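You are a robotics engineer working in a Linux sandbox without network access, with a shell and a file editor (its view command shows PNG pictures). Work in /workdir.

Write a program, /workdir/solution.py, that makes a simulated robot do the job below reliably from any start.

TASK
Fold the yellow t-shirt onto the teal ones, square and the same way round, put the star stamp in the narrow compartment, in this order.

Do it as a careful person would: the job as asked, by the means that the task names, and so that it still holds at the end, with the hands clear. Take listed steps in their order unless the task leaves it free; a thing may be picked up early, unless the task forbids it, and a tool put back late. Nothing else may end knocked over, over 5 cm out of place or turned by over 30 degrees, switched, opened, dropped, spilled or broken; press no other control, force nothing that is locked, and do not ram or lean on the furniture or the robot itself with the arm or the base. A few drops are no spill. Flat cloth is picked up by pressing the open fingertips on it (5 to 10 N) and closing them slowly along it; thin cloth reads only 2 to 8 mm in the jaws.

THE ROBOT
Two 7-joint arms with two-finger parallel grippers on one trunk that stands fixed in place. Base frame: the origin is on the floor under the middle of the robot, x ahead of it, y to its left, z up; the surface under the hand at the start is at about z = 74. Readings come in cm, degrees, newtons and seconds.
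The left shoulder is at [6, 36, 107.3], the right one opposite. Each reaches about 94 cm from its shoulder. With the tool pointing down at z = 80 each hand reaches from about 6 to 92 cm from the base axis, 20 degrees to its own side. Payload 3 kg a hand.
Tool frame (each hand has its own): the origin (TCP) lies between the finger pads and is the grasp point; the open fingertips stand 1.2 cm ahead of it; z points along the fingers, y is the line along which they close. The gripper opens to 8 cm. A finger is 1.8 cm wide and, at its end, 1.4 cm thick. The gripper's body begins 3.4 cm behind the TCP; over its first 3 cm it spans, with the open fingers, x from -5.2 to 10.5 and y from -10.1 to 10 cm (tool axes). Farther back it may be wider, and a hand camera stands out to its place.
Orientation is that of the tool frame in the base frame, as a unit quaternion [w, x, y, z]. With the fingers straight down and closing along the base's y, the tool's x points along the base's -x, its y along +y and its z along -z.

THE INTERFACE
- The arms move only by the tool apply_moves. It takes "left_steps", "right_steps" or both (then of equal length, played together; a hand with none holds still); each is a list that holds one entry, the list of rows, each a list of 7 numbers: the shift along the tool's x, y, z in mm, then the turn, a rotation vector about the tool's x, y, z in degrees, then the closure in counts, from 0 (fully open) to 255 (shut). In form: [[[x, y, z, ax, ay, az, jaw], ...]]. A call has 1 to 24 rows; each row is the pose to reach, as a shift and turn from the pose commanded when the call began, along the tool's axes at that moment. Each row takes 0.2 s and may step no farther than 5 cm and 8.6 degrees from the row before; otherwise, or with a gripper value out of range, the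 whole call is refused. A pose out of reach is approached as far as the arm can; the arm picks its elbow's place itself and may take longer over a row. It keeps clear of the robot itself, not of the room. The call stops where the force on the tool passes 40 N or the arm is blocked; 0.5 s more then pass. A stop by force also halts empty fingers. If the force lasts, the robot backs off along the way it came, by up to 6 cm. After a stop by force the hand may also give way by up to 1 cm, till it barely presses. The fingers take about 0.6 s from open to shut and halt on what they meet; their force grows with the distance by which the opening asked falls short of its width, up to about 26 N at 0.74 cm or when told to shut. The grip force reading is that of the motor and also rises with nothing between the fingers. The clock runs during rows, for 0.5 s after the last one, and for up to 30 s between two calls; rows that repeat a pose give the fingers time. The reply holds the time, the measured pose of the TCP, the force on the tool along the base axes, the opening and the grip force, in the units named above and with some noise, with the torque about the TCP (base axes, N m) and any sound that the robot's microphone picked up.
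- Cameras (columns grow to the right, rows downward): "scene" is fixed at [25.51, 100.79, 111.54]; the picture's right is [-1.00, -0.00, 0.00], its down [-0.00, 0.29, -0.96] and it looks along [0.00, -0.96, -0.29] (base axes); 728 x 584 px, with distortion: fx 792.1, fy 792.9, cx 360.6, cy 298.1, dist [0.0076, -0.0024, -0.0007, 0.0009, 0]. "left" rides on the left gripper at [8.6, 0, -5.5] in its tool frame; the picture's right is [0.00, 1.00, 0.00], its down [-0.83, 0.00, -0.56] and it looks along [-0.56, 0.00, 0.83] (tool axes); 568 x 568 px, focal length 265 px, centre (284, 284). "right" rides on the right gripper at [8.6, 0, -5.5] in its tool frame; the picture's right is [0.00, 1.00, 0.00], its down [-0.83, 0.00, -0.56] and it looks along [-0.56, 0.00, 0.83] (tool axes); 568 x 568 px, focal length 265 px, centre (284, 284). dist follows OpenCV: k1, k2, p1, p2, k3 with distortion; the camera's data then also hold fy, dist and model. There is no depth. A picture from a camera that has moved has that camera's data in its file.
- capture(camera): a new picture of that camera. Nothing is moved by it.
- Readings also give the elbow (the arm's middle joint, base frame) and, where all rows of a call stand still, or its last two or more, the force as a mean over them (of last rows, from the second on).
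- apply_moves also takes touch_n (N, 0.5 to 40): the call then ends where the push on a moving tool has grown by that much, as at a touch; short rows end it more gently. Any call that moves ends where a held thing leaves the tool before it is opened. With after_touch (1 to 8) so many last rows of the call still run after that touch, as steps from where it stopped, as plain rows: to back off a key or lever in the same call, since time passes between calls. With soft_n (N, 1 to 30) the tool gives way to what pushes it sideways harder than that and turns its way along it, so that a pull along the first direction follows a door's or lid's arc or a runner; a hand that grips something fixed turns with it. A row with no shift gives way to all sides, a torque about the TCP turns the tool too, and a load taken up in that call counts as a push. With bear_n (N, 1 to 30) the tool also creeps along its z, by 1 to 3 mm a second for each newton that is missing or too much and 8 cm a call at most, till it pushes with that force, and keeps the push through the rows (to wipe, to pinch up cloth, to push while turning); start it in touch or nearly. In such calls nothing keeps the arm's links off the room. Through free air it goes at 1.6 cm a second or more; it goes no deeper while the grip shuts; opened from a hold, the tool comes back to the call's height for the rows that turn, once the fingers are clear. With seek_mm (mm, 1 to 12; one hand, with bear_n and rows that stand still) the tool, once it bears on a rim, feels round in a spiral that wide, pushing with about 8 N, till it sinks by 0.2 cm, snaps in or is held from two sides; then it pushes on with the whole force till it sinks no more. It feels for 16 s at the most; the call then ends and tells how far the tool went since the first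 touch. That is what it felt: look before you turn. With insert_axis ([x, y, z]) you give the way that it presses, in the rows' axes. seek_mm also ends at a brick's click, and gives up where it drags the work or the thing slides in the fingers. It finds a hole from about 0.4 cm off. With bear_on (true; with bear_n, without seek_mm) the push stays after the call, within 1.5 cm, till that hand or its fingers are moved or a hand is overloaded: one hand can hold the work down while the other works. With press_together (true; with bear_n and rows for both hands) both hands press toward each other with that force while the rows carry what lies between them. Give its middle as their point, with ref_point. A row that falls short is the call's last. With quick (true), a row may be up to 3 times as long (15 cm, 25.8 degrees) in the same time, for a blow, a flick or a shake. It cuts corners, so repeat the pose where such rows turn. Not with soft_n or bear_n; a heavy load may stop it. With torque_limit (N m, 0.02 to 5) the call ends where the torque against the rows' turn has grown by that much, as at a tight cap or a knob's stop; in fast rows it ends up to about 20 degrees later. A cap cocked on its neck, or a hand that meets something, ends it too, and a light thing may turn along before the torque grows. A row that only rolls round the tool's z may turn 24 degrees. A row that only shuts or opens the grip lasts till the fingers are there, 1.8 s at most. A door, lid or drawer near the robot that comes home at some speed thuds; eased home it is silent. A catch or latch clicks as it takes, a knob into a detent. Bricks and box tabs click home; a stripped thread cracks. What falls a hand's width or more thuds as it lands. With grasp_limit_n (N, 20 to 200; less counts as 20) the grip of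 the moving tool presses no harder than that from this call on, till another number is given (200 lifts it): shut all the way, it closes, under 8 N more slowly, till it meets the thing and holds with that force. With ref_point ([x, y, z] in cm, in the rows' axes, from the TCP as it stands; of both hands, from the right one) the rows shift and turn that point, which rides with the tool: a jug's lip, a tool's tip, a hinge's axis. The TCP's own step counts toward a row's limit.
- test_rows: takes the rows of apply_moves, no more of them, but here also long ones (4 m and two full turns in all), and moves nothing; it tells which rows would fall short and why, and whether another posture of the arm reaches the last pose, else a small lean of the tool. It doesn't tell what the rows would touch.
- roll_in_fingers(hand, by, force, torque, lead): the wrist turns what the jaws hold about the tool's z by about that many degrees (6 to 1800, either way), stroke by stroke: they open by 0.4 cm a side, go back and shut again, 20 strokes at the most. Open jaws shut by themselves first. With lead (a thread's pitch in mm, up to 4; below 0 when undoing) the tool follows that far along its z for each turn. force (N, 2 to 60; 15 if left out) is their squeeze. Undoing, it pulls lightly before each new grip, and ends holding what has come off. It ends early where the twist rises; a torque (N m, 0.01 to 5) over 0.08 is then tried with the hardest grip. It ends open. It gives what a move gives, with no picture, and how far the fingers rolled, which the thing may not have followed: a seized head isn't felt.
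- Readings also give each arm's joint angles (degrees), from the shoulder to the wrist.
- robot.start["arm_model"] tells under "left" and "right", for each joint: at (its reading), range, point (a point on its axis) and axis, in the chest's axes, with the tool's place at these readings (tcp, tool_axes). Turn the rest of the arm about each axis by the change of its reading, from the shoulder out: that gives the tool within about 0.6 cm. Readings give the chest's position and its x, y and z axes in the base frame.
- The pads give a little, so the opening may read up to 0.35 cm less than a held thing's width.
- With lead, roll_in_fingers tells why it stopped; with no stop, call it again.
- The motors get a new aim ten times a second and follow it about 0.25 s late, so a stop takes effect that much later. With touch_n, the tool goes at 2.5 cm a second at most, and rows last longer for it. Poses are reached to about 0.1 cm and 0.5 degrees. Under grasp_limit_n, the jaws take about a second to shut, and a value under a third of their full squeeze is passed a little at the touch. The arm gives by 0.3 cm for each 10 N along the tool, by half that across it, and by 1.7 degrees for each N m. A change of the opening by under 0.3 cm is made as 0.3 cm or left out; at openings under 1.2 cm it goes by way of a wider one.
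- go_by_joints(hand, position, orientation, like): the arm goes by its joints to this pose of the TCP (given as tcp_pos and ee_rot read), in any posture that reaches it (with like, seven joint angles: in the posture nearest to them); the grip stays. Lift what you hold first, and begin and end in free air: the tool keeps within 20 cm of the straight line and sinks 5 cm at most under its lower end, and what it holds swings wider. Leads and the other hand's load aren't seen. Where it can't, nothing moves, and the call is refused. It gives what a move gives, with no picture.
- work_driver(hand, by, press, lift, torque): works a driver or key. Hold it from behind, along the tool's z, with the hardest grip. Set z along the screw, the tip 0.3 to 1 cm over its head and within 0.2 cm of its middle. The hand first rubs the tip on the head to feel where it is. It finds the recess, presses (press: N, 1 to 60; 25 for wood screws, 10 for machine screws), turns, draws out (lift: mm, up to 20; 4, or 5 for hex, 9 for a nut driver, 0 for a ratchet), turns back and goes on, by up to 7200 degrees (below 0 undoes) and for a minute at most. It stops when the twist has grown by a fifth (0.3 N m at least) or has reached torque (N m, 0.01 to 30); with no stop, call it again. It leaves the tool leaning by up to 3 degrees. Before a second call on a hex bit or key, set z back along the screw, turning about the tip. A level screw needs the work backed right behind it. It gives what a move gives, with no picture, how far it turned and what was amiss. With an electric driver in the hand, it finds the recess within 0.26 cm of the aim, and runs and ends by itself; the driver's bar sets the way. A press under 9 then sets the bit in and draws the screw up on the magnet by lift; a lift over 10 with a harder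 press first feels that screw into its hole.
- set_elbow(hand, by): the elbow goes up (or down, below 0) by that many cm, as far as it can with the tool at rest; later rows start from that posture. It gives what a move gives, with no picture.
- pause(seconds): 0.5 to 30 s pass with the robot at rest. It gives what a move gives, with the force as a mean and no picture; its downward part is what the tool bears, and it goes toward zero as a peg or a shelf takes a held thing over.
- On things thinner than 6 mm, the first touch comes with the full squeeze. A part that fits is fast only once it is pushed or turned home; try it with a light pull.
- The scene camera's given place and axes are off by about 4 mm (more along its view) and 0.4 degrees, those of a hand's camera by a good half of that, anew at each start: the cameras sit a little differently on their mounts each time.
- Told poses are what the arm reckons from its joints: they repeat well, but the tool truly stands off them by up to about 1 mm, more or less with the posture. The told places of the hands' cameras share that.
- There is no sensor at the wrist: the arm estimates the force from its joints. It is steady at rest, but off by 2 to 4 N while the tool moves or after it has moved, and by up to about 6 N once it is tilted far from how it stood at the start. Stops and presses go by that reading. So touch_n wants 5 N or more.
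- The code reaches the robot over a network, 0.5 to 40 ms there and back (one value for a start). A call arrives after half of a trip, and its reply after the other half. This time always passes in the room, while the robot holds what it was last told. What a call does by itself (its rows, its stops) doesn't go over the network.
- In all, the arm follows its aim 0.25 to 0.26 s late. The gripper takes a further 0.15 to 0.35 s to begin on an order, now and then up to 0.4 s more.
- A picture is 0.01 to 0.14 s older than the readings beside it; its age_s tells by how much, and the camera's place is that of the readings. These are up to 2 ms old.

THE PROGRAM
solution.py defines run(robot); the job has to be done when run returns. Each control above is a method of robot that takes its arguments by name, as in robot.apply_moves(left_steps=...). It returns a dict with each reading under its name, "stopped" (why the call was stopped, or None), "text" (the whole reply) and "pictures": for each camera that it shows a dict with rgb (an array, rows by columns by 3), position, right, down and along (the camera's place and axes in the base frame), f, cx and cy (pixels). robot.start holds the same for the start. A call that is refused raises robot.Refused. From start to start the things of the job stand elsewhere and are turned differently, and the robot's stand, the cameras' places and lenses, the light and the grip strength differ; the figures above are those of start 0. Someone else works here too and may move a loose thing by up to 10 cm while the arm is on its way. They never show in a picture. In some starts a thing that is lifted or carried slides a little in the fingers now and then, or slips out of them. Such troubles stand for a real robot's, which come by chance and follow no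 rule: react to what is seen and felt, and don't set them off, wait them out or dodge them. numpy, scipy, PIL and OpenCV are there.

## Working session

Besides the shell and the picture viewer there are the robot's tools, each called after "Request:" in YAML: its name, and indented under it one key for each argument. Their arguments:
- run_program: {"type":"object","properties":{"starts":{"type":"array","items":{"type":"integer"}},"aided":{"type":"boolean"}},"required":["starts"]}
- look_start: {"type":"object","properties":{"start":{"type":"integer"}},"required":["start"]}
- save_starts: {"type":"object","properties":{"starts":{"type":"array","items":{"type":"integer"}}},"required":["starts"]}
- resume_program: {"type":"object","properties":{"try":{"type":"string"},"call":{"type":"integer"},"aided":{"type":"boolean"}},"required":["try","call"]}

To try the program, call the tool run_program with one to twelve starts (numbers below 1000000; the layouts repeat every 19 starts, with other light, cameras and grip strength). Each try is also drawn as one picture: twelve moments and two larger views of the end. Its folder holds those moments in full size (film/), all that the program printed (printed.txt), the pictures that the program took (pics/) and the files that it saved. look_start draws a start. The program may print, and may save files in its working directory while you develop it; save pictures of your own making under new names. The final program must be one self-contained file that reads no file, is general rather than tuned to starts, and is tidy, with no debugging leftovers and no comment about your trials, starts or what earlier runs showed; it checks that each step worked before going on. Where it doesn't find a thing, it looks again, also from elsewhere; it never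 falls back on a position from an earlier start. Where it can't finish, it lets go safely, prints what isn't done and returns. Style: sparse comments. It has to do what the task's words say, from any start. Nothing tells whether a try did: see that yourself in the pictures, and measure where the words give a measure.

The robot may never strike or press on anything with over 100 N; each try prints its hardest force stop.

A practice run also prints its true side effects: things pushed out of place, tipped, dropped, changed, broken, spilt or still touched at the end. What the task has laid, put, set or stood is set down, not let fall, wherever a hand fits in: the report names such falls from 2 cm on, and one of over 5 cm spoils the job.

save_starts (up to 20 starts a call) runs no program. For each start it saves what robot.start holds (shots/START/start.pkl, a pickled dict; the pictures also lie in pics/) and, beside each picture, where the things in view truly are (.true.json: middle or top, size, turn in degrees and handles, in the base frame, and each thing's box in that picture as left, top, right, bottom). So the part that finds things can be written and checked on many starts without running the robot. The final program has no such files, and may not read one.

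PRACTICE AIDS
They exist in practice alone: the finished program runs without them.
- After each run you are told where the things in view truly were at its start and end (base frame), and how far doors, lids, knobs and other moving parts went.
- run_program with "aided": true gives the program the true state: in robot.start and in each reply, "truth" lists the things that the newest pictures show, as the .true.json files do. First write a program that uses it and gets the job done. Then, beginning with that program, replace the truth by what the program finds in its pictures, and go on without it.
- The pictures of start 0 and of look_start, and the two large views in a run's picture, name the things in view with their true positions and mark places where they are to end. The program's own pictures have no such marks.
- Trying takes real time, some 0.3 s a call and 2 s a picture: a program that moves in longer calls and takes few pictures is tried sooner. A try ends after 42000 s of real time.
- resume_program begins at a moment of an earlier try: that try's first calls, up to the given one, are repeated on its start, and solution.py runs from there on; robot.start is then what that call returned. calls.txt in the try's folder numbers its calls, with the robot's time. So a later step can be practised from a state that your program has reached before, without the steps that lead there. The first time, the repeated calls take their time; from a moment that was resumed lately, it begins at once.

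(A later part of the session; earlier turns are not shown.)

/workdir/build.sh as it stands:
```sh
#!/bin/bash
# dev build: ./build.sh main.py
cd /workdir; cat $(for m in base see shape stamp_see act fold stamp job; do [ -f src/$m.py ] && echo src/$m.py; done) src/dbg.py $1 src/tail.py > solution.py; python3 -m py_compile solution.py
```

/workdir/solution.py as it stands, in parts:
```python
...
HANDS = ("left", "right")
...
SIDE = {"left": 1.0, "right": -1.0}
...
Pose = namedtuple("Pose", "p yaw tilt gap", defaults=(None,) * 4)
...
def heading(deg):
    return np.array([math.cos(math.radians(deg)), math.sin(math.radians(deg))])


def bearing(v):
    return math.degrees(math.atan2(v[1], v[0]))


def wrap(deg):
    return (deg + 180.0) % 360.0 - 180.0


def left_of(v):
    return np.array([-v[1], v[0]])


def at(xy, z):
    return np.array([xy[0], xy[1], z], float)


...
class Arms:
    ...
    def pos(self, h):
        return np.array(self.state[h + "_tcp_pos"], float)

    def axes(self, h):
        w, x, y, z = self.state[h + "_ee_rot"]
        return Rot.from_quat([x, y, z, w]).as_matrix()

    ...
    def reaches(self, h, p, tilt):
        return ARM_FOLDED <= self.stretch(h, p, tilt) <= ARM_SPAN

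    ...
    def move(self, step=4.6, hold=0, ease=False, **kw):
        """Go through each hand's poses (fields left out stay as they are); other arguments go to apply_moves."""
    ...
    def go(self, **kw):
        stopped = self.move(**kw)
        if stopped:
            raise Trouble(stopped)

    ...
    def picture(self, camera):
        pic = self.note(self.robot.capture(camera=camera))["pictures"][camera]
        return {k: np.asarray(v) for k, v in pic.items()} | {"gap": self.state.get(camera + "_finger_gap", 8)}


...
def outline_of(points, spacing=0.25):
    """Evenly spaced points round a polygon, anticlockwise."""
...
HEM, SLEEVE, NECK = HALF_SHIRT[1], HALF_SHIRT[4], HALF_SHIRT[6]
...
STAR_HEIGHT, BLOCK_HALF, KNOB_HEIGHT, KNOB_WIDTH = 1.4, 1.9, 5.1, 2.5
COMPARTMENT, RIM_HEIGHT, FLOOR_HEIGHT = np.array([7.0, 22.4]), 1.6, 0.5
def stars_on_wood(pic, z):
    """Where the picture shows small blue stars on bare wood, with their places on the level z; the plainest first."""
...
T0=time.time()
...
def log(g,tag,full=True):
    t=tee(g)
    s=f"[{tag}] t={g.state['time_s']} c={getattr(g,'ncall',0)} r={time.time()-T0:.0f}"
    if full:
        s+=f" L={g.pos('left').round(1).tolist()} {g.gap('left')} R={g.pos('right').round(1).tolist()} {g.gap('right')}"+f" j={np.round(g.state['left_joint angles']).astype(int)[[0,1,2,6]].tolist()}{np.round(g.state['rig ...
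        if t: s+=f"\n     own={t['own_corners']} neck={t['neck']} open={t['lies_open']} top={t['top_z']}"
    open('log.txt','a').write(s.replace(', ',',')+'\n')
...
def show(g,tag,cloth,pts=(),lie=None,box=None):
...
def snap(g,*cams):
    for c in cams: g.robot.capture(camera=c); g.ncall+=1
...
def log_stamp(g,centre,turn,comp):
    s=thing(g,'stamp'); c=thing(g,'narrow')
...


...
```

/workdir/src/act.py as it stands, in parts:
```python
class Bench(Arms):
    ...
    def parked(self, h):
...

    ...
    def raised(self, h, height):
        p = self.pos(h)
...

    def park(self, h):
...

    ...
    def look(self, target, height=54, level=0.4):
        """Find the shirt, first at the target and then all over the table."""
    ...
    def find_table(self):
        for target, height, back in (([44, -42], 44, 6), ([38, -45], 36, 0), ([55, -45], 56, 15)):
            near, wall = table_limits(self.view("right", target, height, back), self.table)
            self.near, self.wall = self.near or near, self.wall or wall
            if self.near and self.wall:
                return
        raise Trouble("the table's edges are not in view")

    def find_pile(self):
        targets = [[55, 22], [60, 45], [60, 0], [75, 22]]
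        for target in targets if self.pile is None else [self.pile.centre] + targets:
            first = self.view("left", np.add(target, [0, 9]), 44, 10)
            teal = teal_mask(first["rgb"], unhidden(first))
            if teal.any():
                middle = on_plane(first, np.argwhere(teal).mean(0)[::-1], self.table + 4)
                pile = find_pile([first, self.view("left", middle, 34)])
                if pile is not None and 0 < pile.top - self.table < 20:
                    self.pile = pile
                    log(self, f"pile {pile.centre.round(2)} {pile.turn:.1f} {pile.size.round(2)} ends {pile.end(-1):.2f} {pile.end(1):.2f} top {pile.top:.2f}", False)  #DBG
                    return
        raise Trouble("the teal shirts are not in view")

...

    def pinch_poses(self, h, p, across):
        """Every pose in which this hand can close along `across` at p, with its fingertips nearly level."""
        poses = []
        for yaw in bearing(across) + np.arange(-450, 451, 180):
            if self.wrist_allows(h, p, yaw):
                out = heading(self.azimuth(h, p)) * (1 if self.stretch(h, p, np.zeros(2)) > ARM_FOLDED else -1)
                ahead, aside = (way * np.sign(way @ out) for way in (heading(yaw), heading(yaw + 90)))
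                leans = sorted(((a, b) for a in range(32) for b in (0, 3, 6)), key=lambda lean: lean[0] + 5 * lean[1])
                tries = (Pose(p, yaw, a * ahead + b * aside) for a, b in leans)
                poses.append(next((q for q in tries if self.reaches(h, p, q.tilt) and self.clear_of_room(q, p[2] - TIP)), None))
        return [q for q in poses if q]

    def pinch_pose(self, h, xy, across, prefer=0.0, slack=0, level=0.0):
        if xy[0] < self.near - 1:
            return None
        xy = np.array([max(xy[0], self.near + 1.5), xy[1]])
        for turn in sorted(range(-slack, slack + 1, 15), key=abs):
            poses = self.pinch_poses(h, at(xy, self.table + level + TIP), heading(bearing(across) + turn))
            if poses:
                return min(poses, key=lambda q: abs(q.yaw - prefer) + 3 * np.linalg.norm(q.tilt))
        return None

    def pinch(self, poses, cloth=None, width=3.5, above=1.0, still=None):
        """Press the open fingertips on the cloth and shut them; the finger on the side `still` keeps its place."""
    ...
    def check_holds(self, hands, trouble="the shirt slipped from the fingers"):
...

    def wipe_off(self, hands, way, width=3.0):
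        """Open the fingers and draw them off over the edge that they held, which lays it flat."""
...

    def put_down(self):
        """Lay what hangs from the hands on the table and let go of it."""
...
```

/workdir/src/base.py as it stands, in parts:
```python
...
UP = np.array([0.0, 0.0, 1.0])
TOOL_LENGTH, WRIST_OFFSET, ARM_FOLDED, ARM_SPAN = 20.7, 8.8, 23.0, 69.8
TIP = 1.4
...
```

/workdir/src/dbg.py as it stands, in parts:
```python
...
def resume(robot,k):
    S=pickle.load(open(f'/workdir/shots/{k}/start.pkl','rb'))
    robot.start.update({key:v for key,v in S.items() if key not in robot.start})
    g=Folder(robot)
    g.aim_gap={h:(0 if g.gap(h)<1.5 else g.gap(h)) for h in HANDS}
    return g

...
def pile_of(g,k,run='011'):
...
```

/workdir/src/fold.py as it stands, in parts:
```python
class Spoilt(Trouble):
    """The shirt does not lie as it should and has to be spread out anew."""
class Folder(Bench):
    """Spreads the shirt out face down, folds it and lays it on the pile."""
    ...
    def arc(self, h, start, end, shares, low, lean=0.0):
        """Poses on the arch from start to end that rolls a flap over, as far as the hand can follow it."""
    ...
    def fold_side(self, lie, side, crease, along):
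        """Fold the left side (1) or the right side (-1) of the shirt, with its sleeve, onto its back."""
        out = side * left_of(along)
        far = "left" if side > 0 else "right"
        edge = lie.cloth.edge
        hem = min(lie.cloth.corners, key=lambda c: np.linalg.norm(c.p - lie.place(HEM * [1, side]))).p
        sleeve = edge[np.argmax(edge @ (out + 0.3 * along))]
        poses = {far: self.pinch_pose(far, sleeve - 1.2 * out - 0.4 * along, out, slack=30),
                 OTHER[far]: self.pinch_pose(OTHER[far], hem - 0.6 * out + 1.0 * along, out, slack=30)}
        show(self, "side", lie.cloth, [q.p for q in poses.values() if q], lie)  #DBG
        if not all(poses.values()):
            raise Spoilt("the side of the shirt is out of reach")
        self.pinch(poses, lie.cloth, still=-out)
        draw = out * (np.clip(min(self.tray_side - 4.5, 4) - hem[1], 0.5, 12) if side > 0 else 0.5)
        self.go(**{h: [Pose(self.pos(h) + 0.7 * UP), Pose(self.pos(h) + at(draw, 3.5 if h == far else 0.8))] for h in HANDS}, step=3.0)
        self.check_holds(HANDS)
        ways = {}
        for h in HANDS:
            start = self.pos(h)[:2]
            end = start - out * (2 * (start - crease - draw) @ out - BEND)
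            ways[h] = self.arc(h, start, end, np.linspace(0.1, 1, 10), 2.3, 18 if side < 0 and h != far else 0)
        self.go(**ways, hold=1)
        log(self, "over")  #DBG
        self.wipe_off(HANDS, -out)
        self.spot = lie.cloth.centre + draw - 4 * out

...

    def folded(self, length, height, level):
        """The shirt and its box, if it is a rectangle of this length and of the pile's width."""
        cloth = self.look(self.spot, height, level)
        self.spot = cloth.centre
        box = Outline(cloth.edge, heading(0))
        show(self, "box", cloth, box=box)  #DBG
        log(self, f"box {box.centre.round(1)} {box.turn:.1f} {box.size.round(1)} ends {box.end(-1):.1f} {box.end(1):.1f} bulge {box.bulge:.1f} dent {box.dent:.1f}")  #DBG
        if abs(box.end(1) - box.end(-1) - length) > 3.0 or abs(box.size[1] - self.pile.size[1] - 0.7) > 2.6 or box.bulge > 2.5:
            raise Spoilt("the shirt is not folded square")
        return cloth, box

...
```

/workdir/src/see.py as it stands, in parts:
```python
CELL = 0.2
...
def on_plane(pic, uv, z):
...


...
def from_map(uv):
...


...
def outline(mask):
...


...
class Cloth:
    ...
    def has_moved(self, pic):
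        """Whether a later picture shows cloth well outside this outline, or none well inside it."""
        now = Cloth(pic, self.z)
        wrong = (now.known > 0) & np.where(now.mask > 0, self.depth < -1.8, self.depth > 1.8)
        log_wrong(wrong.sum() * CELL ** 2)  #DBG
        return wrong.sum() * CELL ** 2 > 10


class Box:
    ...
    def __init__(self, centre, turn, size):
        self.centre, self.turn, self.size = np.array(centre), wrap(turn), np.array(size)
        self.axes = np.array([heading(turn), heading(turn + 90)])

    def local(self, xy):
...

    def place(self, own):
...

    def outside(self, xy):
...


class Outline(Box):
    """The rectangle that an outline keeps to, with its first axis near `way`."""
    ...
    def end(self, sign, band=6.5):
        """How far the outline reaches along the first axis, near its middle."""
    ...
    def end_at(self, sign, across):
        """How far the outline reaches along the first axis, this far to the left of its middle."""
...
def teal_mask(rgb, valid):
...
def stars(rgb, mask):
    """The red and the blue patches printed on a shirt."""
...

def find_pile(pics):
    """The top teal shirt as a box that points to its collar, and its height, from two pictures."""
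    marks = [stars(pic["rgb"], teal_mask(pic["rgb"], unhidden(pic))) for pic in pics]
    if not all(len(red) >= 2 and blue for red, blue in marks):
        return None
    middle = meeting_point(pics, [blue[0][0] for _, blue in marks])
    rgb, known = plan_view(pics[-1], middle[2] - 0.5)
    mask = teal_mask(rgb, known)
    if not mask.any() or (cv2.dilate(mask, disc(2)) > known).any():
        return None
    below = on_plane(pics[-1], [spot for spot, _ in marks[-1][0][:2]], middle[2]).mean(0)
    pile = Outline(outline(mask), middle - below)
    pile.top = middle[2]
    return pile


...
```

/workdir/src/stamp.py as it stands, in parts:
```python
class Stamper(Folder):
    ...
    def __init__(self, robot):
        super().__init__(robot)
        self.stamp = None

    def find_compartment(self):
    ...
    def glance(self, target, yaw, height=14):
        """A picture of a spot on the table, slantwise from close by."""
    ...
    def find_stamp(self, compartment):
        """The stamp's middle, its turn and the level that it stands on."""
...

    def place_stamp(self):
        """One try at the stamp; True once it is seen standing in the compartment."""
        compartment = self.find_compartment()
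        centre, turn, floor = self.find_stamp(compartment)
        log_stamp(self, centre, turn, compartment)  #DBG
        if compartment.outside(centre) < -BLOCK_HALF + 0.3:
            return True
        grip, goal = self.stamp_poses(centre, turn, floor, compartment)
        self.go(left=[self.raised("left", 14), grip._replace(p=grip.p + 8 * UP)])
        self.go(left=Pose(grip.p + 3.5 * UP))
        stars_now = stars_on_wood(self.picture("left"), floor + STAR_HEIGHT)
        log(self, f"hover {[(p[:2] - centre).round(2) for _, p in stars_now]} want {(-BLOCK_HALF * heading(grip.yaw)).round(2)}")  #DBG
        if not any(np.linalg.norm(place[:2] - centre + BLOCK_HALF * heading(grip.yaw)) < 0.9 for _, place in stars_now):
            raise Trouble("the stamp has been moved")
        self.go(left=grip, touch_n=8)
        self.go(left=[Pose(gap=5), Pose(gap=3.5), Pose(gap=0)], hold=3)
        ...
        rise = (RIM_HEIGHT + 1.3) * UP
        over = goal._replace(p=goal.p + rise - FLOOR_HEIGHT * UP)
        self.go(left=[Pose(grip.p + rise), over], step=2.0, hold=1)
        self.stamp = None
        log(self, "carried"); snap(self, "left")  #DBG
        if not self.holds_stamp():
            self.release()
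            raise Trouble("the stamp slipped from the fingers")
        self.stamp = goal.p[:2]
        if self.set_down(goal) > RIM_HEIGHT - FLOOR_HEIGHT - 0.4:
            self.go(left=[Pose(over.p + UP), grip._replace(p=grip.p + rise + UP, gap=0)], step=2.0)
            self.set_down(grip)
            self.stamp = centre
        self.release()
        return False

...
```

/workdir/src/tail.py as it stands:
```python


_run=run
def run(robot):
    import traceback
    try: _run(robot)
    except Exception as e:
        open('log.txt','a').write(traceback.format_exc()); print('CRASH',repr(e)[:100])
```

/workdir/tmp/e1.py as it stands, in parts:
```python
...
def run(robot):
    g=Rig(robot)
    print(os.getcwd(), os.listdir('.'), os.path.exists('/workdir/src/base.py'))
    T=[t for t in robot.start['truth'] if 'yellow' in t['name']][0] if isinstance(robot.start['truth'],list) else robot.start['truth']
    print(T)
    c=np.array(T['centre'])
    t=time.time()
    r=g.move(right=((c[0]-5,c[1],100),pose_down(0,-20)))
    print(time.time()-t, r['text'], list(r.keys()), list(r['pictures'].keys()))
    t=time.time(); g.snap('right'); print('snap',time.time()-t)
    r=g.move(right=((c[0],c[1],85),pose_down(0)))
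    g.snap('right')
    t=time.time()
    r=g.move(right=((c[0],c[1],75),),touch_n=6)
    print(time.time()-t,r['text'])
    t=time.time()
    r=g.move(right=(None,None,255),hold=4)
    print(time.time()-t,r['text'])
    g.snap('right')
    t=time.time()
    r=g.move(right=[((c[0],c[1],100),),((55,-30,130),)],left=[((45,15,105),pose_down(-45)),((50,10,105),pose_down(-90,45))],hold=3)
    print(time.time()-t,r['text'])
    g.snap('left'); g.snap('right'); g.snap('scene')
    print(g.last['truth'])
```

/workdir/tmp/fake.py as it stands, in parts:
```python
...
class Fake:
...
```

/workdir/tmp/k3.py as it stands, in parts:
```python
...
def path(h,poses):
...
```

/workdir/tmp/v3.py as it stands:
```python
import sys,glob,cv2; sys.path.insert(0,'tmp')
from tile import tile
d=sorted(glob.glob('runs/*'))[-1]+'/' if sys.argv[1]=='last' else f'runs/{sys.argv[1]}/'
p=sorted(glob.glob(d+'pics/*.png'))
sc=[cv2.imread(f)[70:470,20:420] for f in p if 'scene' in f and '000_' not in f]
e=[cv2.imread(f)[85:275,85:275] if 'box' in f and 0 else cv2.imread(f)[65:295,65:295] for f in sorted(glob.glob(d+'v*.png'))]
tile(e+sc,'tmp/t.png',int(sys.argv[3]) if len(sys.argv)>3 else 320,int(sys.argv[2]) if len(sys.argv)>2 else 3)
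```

```bash
cd /workdir && cp src/fold.py tmp/fold_old.py && python3 - <<'E'
s=open('src/fold.py').read()
a=s.index("    def folded(self, length")
s=s[:a]+'''    def folded(self, cloth, way, length):
        """The shirt's outline, if it is a rectangle of this length and of the pile's width."""
        self.spot = cloth.centre
        box = Outline(cloth.edge, way)
        show(self, "box", cloth, box=box)  #DBG
        log(self, f"box {box.centre.round(1)} {box.turn:.1f} {box.size.round(1)} ends {box.end(-1):.1f} {box.end(1):.1f} bulge {box.bulge:.1f} dent {box.dent:.1f}")  #DBG
        if abs(box.length - length) > 2.8 or abs(box.size[1] - self.pile.size[1] - 1.0) > 2.6 or box.bulge > 2.2:
            raise Spoilt("the shirt is not folded square")
        return box

    def packet(self, floor=0.0):
        """The folded shirt and its outline, which points to the collar."""
        cloth = self.look(self.spot, 38 + floor, floor + 1.2)
        red, blue = stars(cloth.rgb, cloth.mask)
        if len(red) < 2 or not blue:
            show(self, "bad", cloth)  #DBG
            raise Spoilt("the front of the shirt is not on top")
        return cloth, self.folded(cloth, from_map(blue[0][0]) - from_map((red[0][0] + red[1][0]) / 2), self.pile.length)

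    def shoulder_grips(self, box, bite, dip, level=0.0):
        """Pinches at both corners of the collar's end, with the outer finger dipping lower."""
        poses = {}
        for h in HANDS:
            across = SIDE[h] * (box.size[1] / 2 - 1.8)
            pose = self.pinch_pose(h, box.place([box.end_at(1, across) - bite, across]), box.axes[0],
                                   box.turn - 90 * SIDE[h], slack=45, level=level, aside=3)
            if pose is None:
                raise Spoilt("the shoulders are out of reach")
            line = heading(pose.yaw + 90 * SIDE[h])
            poses[h] = pose._replace(tilt=pose.tilt - dip * line) if self.reaches(h, pose.p, pose.tilt - dip * line) else pose
            log(self, f"{h} {poses[h].p.round(1)} yaw {poses[h].yaw:.0f} tilt {poses[h].tilt.round()}", False)  #DBG
        return poses

    def fold_half(self):
        """Take the strip by its shoulders and lay them on its hem, which brings its front up."""
        cloth = self.look(self.spot, 45, 0.5)
        strip = self.folded(cloth, heading(0), NECK[0])
        along, hem, neck = strip.axes[0], strip.end(-1), strip.end(1)
        self.pinch(self.shoulder_grips(strip, 1.0, 2), cloth, width=4.0, still=-along)
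        held = {h: strip.local(self.pos(h)[:2]) for h in HANDS}
        for shares in (np.linspace(0.1, 0.5, 5), np.linspace(0.6, 1, 5)):
            self.check_holds(HANDS)
            self.go(**{h: [q._replace(tilt=[0, 0]) for q in self.arc(h, strip.place(own), strip.place([hem - 0.7 + neck - own[0], own[1]]), shares, 3.0)]
                       for h, own in held.items()}, step=3.5)
            log(self, "arc"); snap(self, "scene")  #DBG
        self.wipe_off(HANDS, -along)
        self.spot = strip.place([hem + self.pile.length / 2, 0])
        return True

    def turn_round(self):
        """Draw the packet round by its fold till the collar points away from the robot; True once it does."""
        cloth, packet = self.packet()
        if abs(packet.turn) < 20:
            return True
        out, radius = -packet.axes[0], 16.0
        swing = -((packet.turn + 140) % 360 - 140) + 2
        pose = self.pinch_pose("right", packet.place([packet.end(-1) + 0.9, 0]), heading(packet.turn + 15), -75 - swing, slack=15)
        if pose is None:
            raise Spoilt("the fold is out of reach")
        self.pinch({"right": pose}, cloth, above=2.0, still=-out)
        pivot, z = self.pos("right")[:2] - radius * out, self.pos("right")[2] + 0.7
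        short = max(0.0, max(self.near + 23, 56) - pivot[0])
        pivots = np.linspace(pivot + out * short * max(out[0], 0), pivot + [short, 0], 13)
        self.go(right=[Pose(at(middle + radius * heading(bearing(out) + a), z), pose.yaw + a)
                       for middle, a in zip(pivots, np.linspace(0, swing, 13))], step=3.0)
        log(self, "spun")  #DBG
        self.wipe_off(["right"], heading(180))
        self.spot = pivots[-1] - [8, 0]
        return False

    def follow_pile(self):
        """Whether the hands' cameras show the pile where it was; if not, its place is set right."""
        for h in HANDS:
            marks = star_places(self.picture(h), self.pile.top)
            if marks is not None:
                turn = wrap(bearing(marks[1] - marks[2]) - bearing(self.pile.marks[1] - self.pile.marks[2]))
                shift = marks.mean(0) - self.pile.place(self.pile.marks.mean(0))
                log(self, f"pile seen by {h}: shift {shift.round(2)} turn {turn - self.pile.turn:.1f}", False)  #DBG
                if np.linalg.norm(shift) < 1.5:
                    return True
                turn = turn if abs(wrap(turn - self.pile.turn)) > 6 else self.pile.turn
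                self.pile.put(marks.mean(0) - self.pile.marks.mean(0) @ [heading(turn), heading(turn + 90)], turn)
                return False
        log(self, "pile not seen", False)  #DBG
        return True

    def stack(self):
        """Lift the packet by its shoulders and hem and lay it on the pile, fold first."""
        self.find_pile()
        cloth, packet = self.packet()
        if abs(packet.turn) > 30:
            raise Spoilt("the folded shirt lies askew")
        self.pinch(self.shoulder_grips(packet, 1.2, 7, 0.3), cloth, width=4.2, above=2.0, still=-packet.axes[0])
        held = {h: packet.local(self.pos(h)[:2]) for h in HANDS}
        yaws = {h: self.pose(h).yaw - packet.turn for h in HANDS}
        grip = np.mean([own[0] for own in held.values()])
        hang = grip - packet.end(-1)

        def carry(box, way, **kw):
            self.go(**{h: [Pose(at(box.place([along, held[h][1]]), z), yaws[h] + box.turn, [0, 0]) for along, z in way] for h in HANDS}, **kw)
            log(self, "carry"); snap(self, "scene")  #DBG
            self.check_holds(HANDS)

        carry(packet, [(grip - back * hang, self.table + 2 + up * hang)
                       for back, up in ((0, 0.1), (0.1, 0.4), (0.4, 0.85), (0.5, 1.15), (0.5, 1.5))], step=3.5, hold=2)
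        pile = self.pile
        foot = (pile.end(1) + pile.end(-1) - packet.length) / 2
        for _ in range(3):
            carry(pile, [(foot - 2.5, pile.top + hang + 7)], ease=True, hold=3)
            if self.follow_pile():
                break
        carry(pile, [(foot + ahead * hang, pile.top + 2.8 + up * hang)
                     for ahead, up in ((-0.13, 0.88), (0.15, 0.86), (0.45, 0.66), (0.8, 0.28), (0.92, 0.08), (0.97, 0.02))], step=2.5, hold=1)
        self.wipe_off(HANDS, pile.axes[0])
        self.spot = pile.centre
        return True

    def check_pile(self):
        cloth, packet = self.packet(self.pile.top - self.table + 0.8)
        own = self.pile.local(cloth.edge)
        log(self, f"on pile: centre {self.pile.local(packet.centre).round(1)} turn {packet.turn - self.pile.turn:.1f} x {own[:, 0].min() - self.pile.end(-1):.1f} {own[:, 0].max() - self.pile.end(1):.1f} y {own[:, 1].min():.1f} {own[:, 1].max():.1f}")  #DBG
        snap(self, "scene")  #DBG
        return True
'''
s=s.replace("min(self.tray_side - 4.5, 4) - hem[1], 0.5, 12)","min(self.tray_side - 4.5, 8) - hem[1], 0.5, 14)")
open('src/fold.py','w').write(s)

s=open('src/see.py').read()
s=s.replace('''        self.centre, self.turn, self.size = np.array(centre), wrap(turn), np.array(size)
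        self.axes =''','''        self.size = np.array(size)
        self.put(centre, turn)

    def put(self, centre, turn):
        self.centre, self.turn = np.array(centre), wrap(turn)
        self.axes =''')
s=s.replace('''def find_pile(pics):''','''def star_places(pic, z):
    """Where the blue, the left red and the right red star of the top teal shirt lie, or None."""
    red, blue = stars(pic["rgb"], teal_mask(pic["rgb"], np.ones(pic["rgb"].shape[:2])))
    if len(red) < 2 or not blue:
        return None
    middle, *pair = on_plane(pic, [blue[0][0], red[0][0], red[1][0]], z)[:, :2]
    return np.array([middle, *sorted(pair, key=lambda p: -left_of(2 * middle - sum(pair)) @ p)])


def find_pile(pics):''')
s=s.replace('''    below = on_plane(pics[-1], [spot for spot, _ in marks[-1][0][:2]], middle[2]).mean(0)
    pile = Outline(outline(mask), middle - below)
    pile.top = middle[2]
''','''    places = star_places(pics[-1], middle[2])
    pile = Outline(outline(mask), places[0] - places[1:].mean(0))
    pile.top, pile.marks = middle[2], pile.local(places)
''')
s=s.replace("return wrong.sum() * CELL ** 2 > 10","return wrong.sum() * CELL ** 2 > 14")
open('src/see.py','w').write(s)

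s=open('src/act.py').read()
s=s.replace("def pinch_poses(self, h, p, across):","def pinch_poses(self, h, p, across, most):")
s=s.replace("for b in (0, 3, 6))","for b in range(0, most + 1, 3))")
s=s.replace("slack=0, level=0.0):","slack=0, level=0.0, aside=6):").replace("heading(bearing(across) + turn))","heading(bearing(across) + turn), aside)")
open('src/act.py','w').write(s)

s=open('src/stamp.py').read()
a=s.index("    def place_stamp"); b=s.index("        grip, goal = self.stamp_poses")
s=s[:a]+'''    def stands_in(self, compartment):
        """Whether the stamp's star shows inside the compartment, from its left end."""
        pic = self.glance(self.stamp, compartment.turn - 90)
        places = [compartment.local(place[:2]) for _, place in stars_on_wood(pic, self.table + FLOOR_HEIGHT + STAR_HEIGHT)]
        log(self, f"stars in compartment {np.round(places, 1).tolist()}")  #DBG
        return any(abs(along) < COMPARTMENT[0] / 2 - 1.5 and abs(aside) < COMPARTMENT[1] / 2 - 1 for along, aside in places)

    def place_stamp(self):
        """One try at the stamp; True once it is seen standing in the compartment."""
        compartment = self.find_compartment()
        if self.stamp is not None and compartment.outside(self.stamp) < 0 and self.stands_in(compartment):
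            return True
        centre, turn, floor = self.find_stamp(compartment)
        log_stamp(self, centre, turn, compartment)  #DBG
'''+s[b:]
s=s.replace('''        self.stamp = None
        log(self, "carried"); snap(self, "left")  #DBG''','''        self.stamp = goal.p[:2]
        log(self, "carried"); snap(self, "left")  #DBG''').replace('''        self.stamp = goal.p[:2]
        if self.set_down''','''        if self.set_down''')
open('src/stamp.py','w').write(s)
E
cat > src/job.py <<'E'


class Job(Stamper):
    """Runs the steps in order; each looks first at what the one before has left."""

    def work(self, steps, tries):
        """Go through the steps, each till it says that it is done; gives the last trouble if they run out of tries."""
        i, trouble = 0, "too many tries"
        for _ in range(tries):
            try:
                log(self, "== " + steps[i].__name__, False)  #DBG
                i += bool(steps[i]())
            except (Trouble, self.robot.Refused) as error:
                log(self, f"TROUBLE {type(error).__name__} {str(error)[:200]}")  #DBG
                trouble = str(error)
                i = 0 if isinstance(error, Spoilt) else i
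                self.put_down()
                if time.time() - T0 > LIMIT: break  #DBG
            if i == len(steps):
                return None
            if time.time() - T0 > LIMIT: break  #DBG
        return trouble

    def run(self):
        trouble = self.work([self.find_pile, self.find_table], 5)
        log(self, f"limits {self.near} {self.wall} tray {self.tray_side:.1f} lane {self.lane:.1f}", False)  #DBG
        trouble = trouble or self.work([self.spread, self.fold_left, self.fold_right, self.fold_half, self.turn_round, self.stack, self.check_pile], 45)
        if trouble:
            print("Not done: the shirt is not on the pile and the stamp is not put away:", trouble)
        else:
            trouble = self.work([self.place_stamp], 7)
            if trouble:
                print("Not done: the stamp is not in the narrow compartment:", trouble)
        for h in HANDS:
            self.move(**{h: [self.raised(h, 14), self.parked(h)]})
        log(self, "end")  #DBG


def run(robot):
    Job(robot).run()
E
python3 - <<'E'
s=open('/workdir/src/act.py').read()
s=s.replace('''            if self.near and self.wall:
                return
''','''            if self.near and self.wall:
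                return True
''').replace('''top {pile.top:.2f}", False)  #DBG
                    return
''','''top {pile.top:.2f}", False)  #DBG
                    return True
''')
open('/workdir/src/act.py','w').write(s)
E
echo "LIMIT=3000" > tmp/full.py; ./build.sh tmp/full.py; python3 - <<'E'
import ast,builtins,symtable
src=open('/workdir/solution.py').read()
top=symtable.symtable(src,'s','exec'); names={s.get_name() for s in top.get_symbols() if s.is_assigned() or s.is_imported() or s.is_namespace()}|set(dir(builtins))
def walk(t):
    for s in t.get_symbols():
        if s.is_global() and s.is_referenced() and s.get_name() not in names: print('undefined',s.get_name(),t.get_name())
    for c in t.get_children(): walk(c)
walk(top)
tree=ast.parse(src); attrs={n.attr for n in ast.walk(tree) if isinstance(n,ast.Attribute) and isinstance(n.ctx,ast.Store)}|{n.name for n in ast.walk(tree) if isinstance(n,ast.FunctionDef)}
print({n.attr for n in ast.walk(tree) if isinstance(n,ast.Attribute) and isinstance(n.value,ast.Name) and n.value.id in('self','pile','packet','strip','box') and n.attr not in attrs})
E
```

```text
set()
```

```bash
cd /workdir && cat > tmp/lint.py <<'E'
import ast,builtins,symtable
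src=open('/workdir/solution.py').read()
top=symtable.symtable(src,'s','exec'); names={s.get_name() for s in top.get_symbols() if s.is_assigned() or s.is_imported() or s.is_namespace()}|set(dir(builtins))
def walk(t):
    for s in t.get_symbols():
        if s.is_global() and s.is_referenced() and s.get_name() not in names: print('undefined',s.get_name(),t.get_name())
    for c in t.get_children(): walk(c)
walk(top)
tree=ast.parse(src); attrs={n.attr for n in ast.walk(tree) if isinstance(n,ast.Attribute) and isinstance(n.ctx,ast.Store)}|{n.name for n in ast.walk(tree) if isinstance(n,ast.FunctionDef)}
bad={n.attr for n in ast.walk(tree) if isinstance(n,ast.Attribute) and isinstance(n.value,ast.Name) and n.value.id in('self','pile','packet','strip','box','cloth','lie') and n.attr not in attrs}
if bad: print('unknown attrs',bad)
E
sed -i 's#python3 -m py_compile solution.py#python3 tmp/lint.py#' build.sh
cat > tmp/d2.py <<'E'
import os,sys
sys.path.insert(0,'/workdir/tmp'); os.chdir('/workdir/tmp/dry')
from fake import Fake
exec(open('/workdir/solution.py').read())
r=Fake(3); g=Job(r)
for near,wall,tray in ((39,-70,5),(39,-65,17),(35,-79,1),(25,-75,-2),(30,-69,10),(25,-69,12)):
    g.near,g.wall=near,wall
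    hem=max(near+5.5,38)-2.5; y=min(tray-4.5,8)-15.3
    box=Outline(outline_of(np.array([[hem,y-9.3],[hem+40.7,y-9.3],[hem+43,y-4.8],[hem+43,y+4.8],[hem+40.7,y+9.3],[hem,y+9.3]])),[1,0])
    try: print(near,tray,{h:(q.p.round().tolist(),round(q.yaw),q.tilt.round().tolist()) for h,q in g.shoulder_grips(box,1.0,2).items()})
    except Trouble as e: print(near,tray,e)
E
python3 tmp/d2.py
```

```text
39 5 the shoulders are out of reach
39 17 the shoulders are out of reach
35 1 the shoulders are out of reach
25 -2 the shoulders are out of reach
30 10 {'left': ([76.0, -2.0, 75.0], -90, [0.0, -17.0]), 'right': ([76.0, -17.0, 75.0], 90, [-2.0, -0.0])}
25 12 {'left': ([76.0, -0.0, 75.0], -90, [0.0, -10.0]), 'right': ([76.0, -15.0, 75.0], 90, [-2.0, -0.0])}
```

```bash
cd /workdir && python3 - <<'E'
s=open('src/fold.py').read()
a=s.index("    def shoulder_grips"); b=s.index("        held = {h: strip.local(self.pos(h)[:2]) for h in HANDS}\n        for shares")
s=s[:a]+'''    def shoulder_grips(self, box, bite, dip, slack=45, aside=6, level=0.0):
        """Pinches at both corners of the collar's end, the outer finger dipping lower; None if they are out of reach."""
        poses = {}
        for h in HANDS:
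            across = SIDE[h] * (box.size[1] / 2 - 1.8)
            pose = self.pinch_pose(h, box.place([box.end_at(1, across) - bite, across]), box.axes[0],
                                   box.turn - 90 * SIDE[h], slack, level, aside)
            if pose is None:
                return None
            tilt = pose.tilt - dip * heading(pose.yaw + 90 * SIDE[h])
            poses[h] = pose._replace(tilt=tilt) if self.reaches(h, pose.p, tilt) else pose
            log(self, f"{h} {poses[h].p.round(1)} yaw {poses[h].yaw:.0f} tilt {poses[h].tilt.round()}", False)  #DBG
        return poses

    def draw_near(self, cloth, strip, distance):
        """Draw the strip toward the robot by the middle of its hem."""
        along = strip.axes[0]
        pose = self.pinch_pose("left", strip.place([strip.end_at(-1, 0) + 0.9, 0]), along, strip.turn - 90, slack=30)
        if pose is None:
            raise Spoilt("the hem is out of reach")
        self.pinch({"left": pose}, cloth, still=along)
        self.go(left=[Pose(self.pos("left") + 0.6 * UP), Pose(at(pose.p[:2] - (distance - 0.5) * along, self.table + 2))], step=2.0)
        self.wipe_off(["left"], -along)

    def fold_half(self):
        """Take the strip by its shoulders and lay them on its hem, which brings its front up."""
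        cloth = self.look(self.spot, 45, 0.5)
        strip = self.folded(cloth, heading(0), NECK[0])
        along, hem, neck = strip.axes[0], strip.end(-1), strip.end(1)
        room = strip.place([hem, 0])[0] - max(self.near - 0.5, 33)
        poses = self.shoulder_grips(strip, 1.0, 2, 30, 3)
        if poses is None and room > 1.5:
            self.draw_near(cloth, strip, room)
            return False
        poses = poses or self.shoulder_grips(strip, 1.0, 2, 45, 9)
        if poses is None:
            raise Spoilt("the shoulders are out of reach")
        self.pinch(poses, cloth, width=4.0, still=-along)
'''+s[b:]
s=s.replace('''        if abs(packet.turn) > 30:
            raise Spoilt("the folded shirt lies askew")
        self.pinch(self.shoulder_grips(packet, 1.2, 7, 0.3), cloth,''','''        poses = self.shoulder_grips(packet, 1.2, 7, level=0.3)
        if abs(packet.turn) > 30 or poses is None:
            raise Spoilt("the folded shirt lies out of reach")
        self.pinch(poses, cloth,''')
open('src/fold.py','w').write(s)
s=open('src/base.py').read().replace("8.8, 23.0, 69.8","8.8, 23.0, 70.5"); open('src/base.py','w').write(s)
s=open('tmp/d2.py').read()
s=s[:s.index("    hem=")]+'''    for hem in (max(near+5.5,38)-2.5,max(near-0.5,33)):
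        y=min(tray-4.5,8)-15.3
        box=Outline(outline_of(np.array([[hem,y-9.3],[hem+40.7,y-9.3],[hem+43,y-4.8],[hem+43,y+4.8],[hem+40.7,y+9.3],[hem,y+9.3]])),[1,0])
        print(near,tray,hem,[P and [(round(q.yaw),q.tilt.round().tolist()) for q in P.values()] for P in (g.shoulder_grips(box,1.0,2,30,3),g.shoulder_grips(box,1.0,2,45,9))])
'''
open('tmp/d2.py','w').write(s)
E
./build.sh tmp/full.py; python3 tmp/d2.py | sed 's/, /,/g;s/\.0//g'
```

```text
39 5 42 [None,None]
39 5 38.5 [None,[(-225,[20,-17]),(90,[-2,-0])]]
39 17 42 [None,None]
39 17 38.5 [[(-75,[4,-15]),(90,[-2,-0])],[(-90,[6,-10]),(90,[-2,-0])]]
35 1 38 [None,None]
35 1 34.5 [None,[(-45,[13,-13]),(90,[-2,-0])]]
25 -2 35.5 [None,None]
25 -2 33 [None,[(-225,[16,-13]),(90,[-2,-0])]]
30 10 35.5 [[(-90,[0,-11]),(90,[-2,-0])],[(-90,[0,-11]),(90,[-2,-0])]]
30 10 33 [[(-90,[-2,-0]),(90,[-2,-0])],[(-90,[-2,-0]),(90,[-2,-0])]]
25 12 35.5 [[(-90,[0,-4]),(90,[-2,-0])],[(-90,[0,-4]),(90,[-2,-0])]]
25 12 33 [[(-90,[-2,-0]),(90,[-2,-0])],[(-90,[-2,-0]),(90,[-2,-0])]]
```

```bash
cd /workdir && python3 - <<'E'
s=open('src/fold.py').read()
a=s.index("    def draw_near"); b=s.index("    def fold_half")
s=s[:a]+'''    def draw_near(self, cloth, strip):
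        """Draw the hem to the right and toward the robot, which swings the collar toward the left hand."""
        pose = self.pinch_pose("left", strip.place([strip.end_at(-1, 0) + 0.9, 0]), strip.axes[0], strip.turn - 90, slack=30)
        if pose is None:
            raise Spoilt("the hem is out of reach")
        self.pinch({"left": pose}, cloth, still=strip.axes[0])
        goal = [max(self.near + 3.5, 35.5), pose.p[1] - 7, self.table + 2]
        self.go(left=[Pose(self.pos("left") + 0.6 * UP), Pose(goal, pose.yaw + 13)], step=2.0)
        self.wipe_off(["left"], -heading(strip.turn + 13))

'''+s[b:]
s=s.replace('''        room = strip.place([hem, 0])[0] - max(self.near - 0.5, 33)
''','').replace('''poses is None and room > 1.5:
            self.draw_near(cloth, strip, room)''','''poses is None and strip.turn < 17:
            self.draw_near(cloth, strip)''')
open('src/fold.py','w').write(s)
s=open('src/dbg.py').read().replace("g=Folder(robot)","g=Job(robot)"); open('src/dbg.py','w').write(s)
E
cat > tmp/e18.py <<'E'

LIMIT=1e9
def run(robot):
    g = resume(robot,3); g.near,g.wall=24.6,-69.4; pile_of(g,3); g.spot=np.array([57,-12.])
    cloth = g.look(g.spot, 45, 0.5); g.draw_near(cloth,g.folded(cloth, heading(0), NECK[0]))
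    for step in (g.fold_half,g.turn_round,g.turn_round,g.stack,g.check_pile,g.place_stamp,g.place_stamp):
        log(g,'== '+step.__name__,False); print(step())
    g.park('left')
    c=g.pile
    for own in ((-8,-5),(-8,5),(-8,0),(0,0),(8,0)):
        p=at(c.place(own),c.top+9)
        g.go(left=[g.raised('left',14),Pose(p,c.turn,[0,0],3)]); g.move(left=Pose(at(p,c.top+2)),step=0.4,touch_n=8); log(g,'pat'); g.go(left=Pose(p))
    g.check_pile()
E
./build.sh tmp/e18.py
cat > tmp/lg.sh <<'E'
#!/bin/bash
# lg.sh RUN [pattern] : compact logs
for d in /workdir/runs/$1*; do echo "== $(basename $d)"; grep -v "own=" $d/log.txt | grep -E "${2:-.}" | sed -E 's/ j=\[.*//; s/ r=[0-9]+//; s/array//g; s/ +/ /g' | cut -c1-${3:-170}; done
E
chmod +x tmp/lg.sh
```

```text
(no output)
```

Request:
resume_program:
  try: "011_start3"
  call: 69
  aided: true

```text
start 3: the program ran to its end; ended at 379 s after 106 calls; force stops 0; side effects: none; picture: runs/027_start3/film.png
truly, at the start (base frame, cm): yellow t-shirt middle [63.2, -49.6, 76.2], its own corners (two of the hem, then the upper outer ends) [[58.2, -52.0, 74.3], [63.6, -49.0, 74.2], [66.6, -55.7, 74.1], [58.6, -38.2, 74.2]], the middle of its top edge [67.7, -46.0, 74.2], 22% lying open; star stamp middle [32.0, 45.9, 77.1], turned -84.0 degrees; narrow compartment top [31.7, 24.3, 74.5], turned -91.0 degrees; folded teal t-shirt middle [47.6, 23.9, 77.6], turned -90.0 degrees; folded teal t-shirt middle [48.3, 23.9, 75.5], turned -91.0 degrees; shirt tray middle [44.5, 24.1, 74.8], turned -91.0 degrees
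truly, at the end (base frame, cm): yellow t-shirt middle [45.5, 24.1, 79.7], its own corners (two of the hem, then the upper outer ends) [[55.7, 29.0, 80.1], [56.5, 20.3, 79.5], [46.5, 27.4, 79.6], [44.2, 23.0, 79.1]], the middle of its top edge [56.4, 25.8, 79.5], 29% lying open; star stamp middle [31.8, 24.6, 77.6], turned -85.0 degrees; narrow compartment top [31.7, 24.3, 74.5], turned -91.0 degrees; folded teal t-shirt middle [47.6, 23.9, 77.6], turned -90.0 degrees; folded teal t-shirt middle [48.3, 23.9, 75.5], turned -91.0 degrees; shirt tray middle [44.5, 24.1, 74.8], turned -91.0 degrees
True
False
True
True
True
False
True
```

```bash
cd /workdir && tmp/lg.sh 027 | grep -v -E "upright|hover mis"; grep -A1 -E "on pile|pat" runs/027*/log.txt | grep -o "neck.*"; python3 tmp/v3.py last 5 240
```

```text
== 027_start3
[box [ 56. -12.5] -1.6 [42.6 18.3] ends -21.8 22.3 bulge 1.0 dent 1.2] t=168.3 c=3 L=[60.1,46.1,96.1] 8.0 R=[61.2,-12.0,111.5] 8.0
[touch left z=75.69 f=0.6] t=175.2 c=7
[pinched] t=177.8 c=8 L=[37.6,-12.2,75.6] 0.74 R=[61.2,-12.0,111.5] 8.0
[== fold_half] t=182.7 c=10
[box [ 53.7 -15.1] 10.2 [42.8 18. ] ends -22.0 22.3 bulge 0.8 dent 0.9] t=187.7 c=13 L=[60.1,45.9,96.2] 8.0 R=[61.0,-12.5,111.4] 8.0
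[left [71.8 -4.5 75.4] yaw -80 tilt [-2. -0.]] t=187.7 c=13
[right [ 74.7 -18.6 75.4] yaw 100 tilt [-2. -0.]] t=187.7 c=13
[touch left z=75.62 f=1.5] t=195.8 c=17
[touch right z=75.63 f=1.8] t=197.9 c=18
[pinched] t=200.4 c=19 L=[69.9,-4.9,75.6] 0.45 R=[72.9,-18.9,75.6] 0.29
[arc] t=203.0 c=20 L=[52.2,-8.0,89.5] 0.34 R=[54.7,-22.2,90.0] 0.22
[arc] t=205.7 c=22 L=[34.5,-11.3,77.0] 0.35 R=[36.7,-25.5,77.1] 0.24
[== turn_round] t=209.2 c=24
[box [ 42.4 -17.1] -169.1 [20.4 19.1] ends -10.4 11.1 bulge 0.9 dent 0.6] t=220.5 c=28 L=[59.9,46.0,96.0] 8.0 R=[49.3,-17.0,104.0] 8.0
[touch right z=75.93 f=5.1] t=228.5 c=32
[pinched] t=231.1 c=33 L=[59.9,46.0,96.0] 8.0 R=[50.3,-16.0,75.8] 0.67
[spun] t=240.8 c=35 L=[59.9,46.0,96.0] 8.0 R=[40.0,-19.6,76.4] 0.38
[== turn_round] t=243.6 c=36
[box [ 48.7 -19.9] 4.7 [20.3 19.2] ends -10.7 10.7 bulge 0.6 dent 0.7] t=249.4 c=39 L=[59.9,46.0,96.0] 8.0 R=[54.5,-19.1,104.2] 7.97
[== stack] t=249.4 c=39
[pile [47.27 24.18] 0.8 [20.56 17.35] ends -10.49 11.10 top 77.66] t=256.7 c=44
[box [ 48.7 -19.9] 4.8 [20.4 19.2] ends -10.7 10.6 bulge 0.5 dent 0.7] t=262.5 c=47 L=[60.0,45.9,96.0] 8.0 R=[55.3,-20.0,104.1] 7.97
[left [ 57.2 -11.3 75.7] yaw -85 tilt [-7. -1.]] t=262.5 c=47
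[right [ 58.2 -26.9 75.7] yaw 95 tilt [-7. -1.]] t=262.5 c=47
[touch left z=75.77 f=1.8] t=271.9 c=51
[touch right z=75.79 f=3.4] t=275.2 c=52
[pinched] t=278.6 c=53 L=[55.2,-11.6,75.8] 0.78 R=[56.3,-27.1,75.9] 0.75
[carry] t=281.5 c=54 L=[46.2,-12.5,102.2] 0.64 R=[47.5,-27.7,102.4] 0.67
[carry] t=285.5 c=56 L=[34.2,31.7,102.5] 0.64 R=[34.5,16.1,102.5] 0.67
[pile seen by left: shift [ 0.06 -0.4 ] turn -0.3] t=285.5 c=58
[carry] t=289.6 c=59 L=[54.0,32.0,80.9] 0.69 R=[54.3,16.4,81.0] 0.7
[== check_pile] t=292.5 c=61
[box [46.6 24.3] 4.1 [20.4 19.6] ends -10.5 11.2 bulge 1.0 dent 0.9] t=299.4 c=64 L=[53.7,24.1,108.6] 7.98 R=[60.0,-46.0,95.9] 8.0
[on pile: centre [-0.7 0.2] turn 3.2 x -0.9 -0.7 y -10.2 10.2] t=299.4 c=64 L=[53.7,24.1,108.6] 7.98 R=[60.0,-46.0,95.9] 8.0
[== place_stamp] t=299.4 c=65
 compartment [32.08 24.65] -0.2 contrast 13.2
 stamp fit [32.15 46.03 0.89 1.37] n=2 worst=0.08
[stamp err [0.15 0.13] -5.1 tilt 0 z 77.1] t=309.4 c=72
[comp err [0.38 0.35] 0.8 local [ 0. 21.38]] t=309.4 c=72
[hover [([-2.01,-0.1 ])] want [-1.9 -0.03]] t=316.3 c=76 L=[32.1,46.0,82.6] 7.98 R=[60.0,-46.0,96.0] 8.0
[gripped] t=320.6 c=78 L=[32.2,46.0,79.1] 2.45 R=[60.0,-46.0,95.9] 8.0
[carried] t=323.9 c=79 L=[32.1,24.6,81.9] 2.45 R=[60.0,-46.0,95.9] 8.0
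[set down -0.04 f=[-0.5,-0.4,-1.7]] t=327.4 c=81 L=[32.2,24.6,79.6] 2.45 R=[60.0,-46.0,95.9] 8.0
[== place_stamp] t=331.6 c=83
 compartment [31.98 24.65] -0.2 contrast 12.2
[stars in compartment [[-0.1,2.1]]] t=337.9 c=87 L=[32.1,35.2,88.0] 8.0 R=[60.0,-46.0,95.9] 8.0
[pat] t=348.7 c=90 L=[39.4,19.1,80.8] 2.94 R=[60.0,-46.0,95.9] 8.0
[pat] t=355.8 c=93 L=[39.3,29.1,80.8] 2.96 R=[60.0,-46.0,95.9] 8.0
[pat] t=362.8 c=96 L=[39.3,24.1,80.7] 2.96 R=[60.0,-46.0,95.9] 8.0
[pat] t=369.2 c=99 L=[47.4,24.2,80.8] 2.96 R=[60.0,-46.0,95.9] 8.0
[pat] t=376.4 c=102 L=[55.4,24.3,80.4] 2.96 R=[60.0,-46.0,95.9] 8.0
[box [46.5 24.4] 3.7 [20.6 19.5] ends -10.6 11.2 bulge 0.9 dent 0.9] t=379.1 c=105 L=[53.1,24.3,108.6] 7.98 R=[60.0,-46.0,95.9] 8.0
[on pile: centre [-0.8 0.3] turn 2.9 x -1.0 -0.5 y -9.9 10.3] t=379.1 c=105 L=[53.1,24.3,108.6] 7.98 R=[60.0,-46.0,95.9] 8.0
neck=[56.4,25.8,79.4] open=0.29 top=82.6
neck=[56.4,25.8,79.4] open=0.29 top=82.6
neck=[56.3,25.9,79.4] open=0.29 top=81.5
neck=[56.3,25.9,79.4] open=0.29 top=81.8
neck=[56.4,25.9,79.5] open=0.29 top=81.9
neck=[56.4,25.8,79.0] open=0.29 top=81.8
neck=[56.4,25.8,79.5] open=0.29 top=81.7
```

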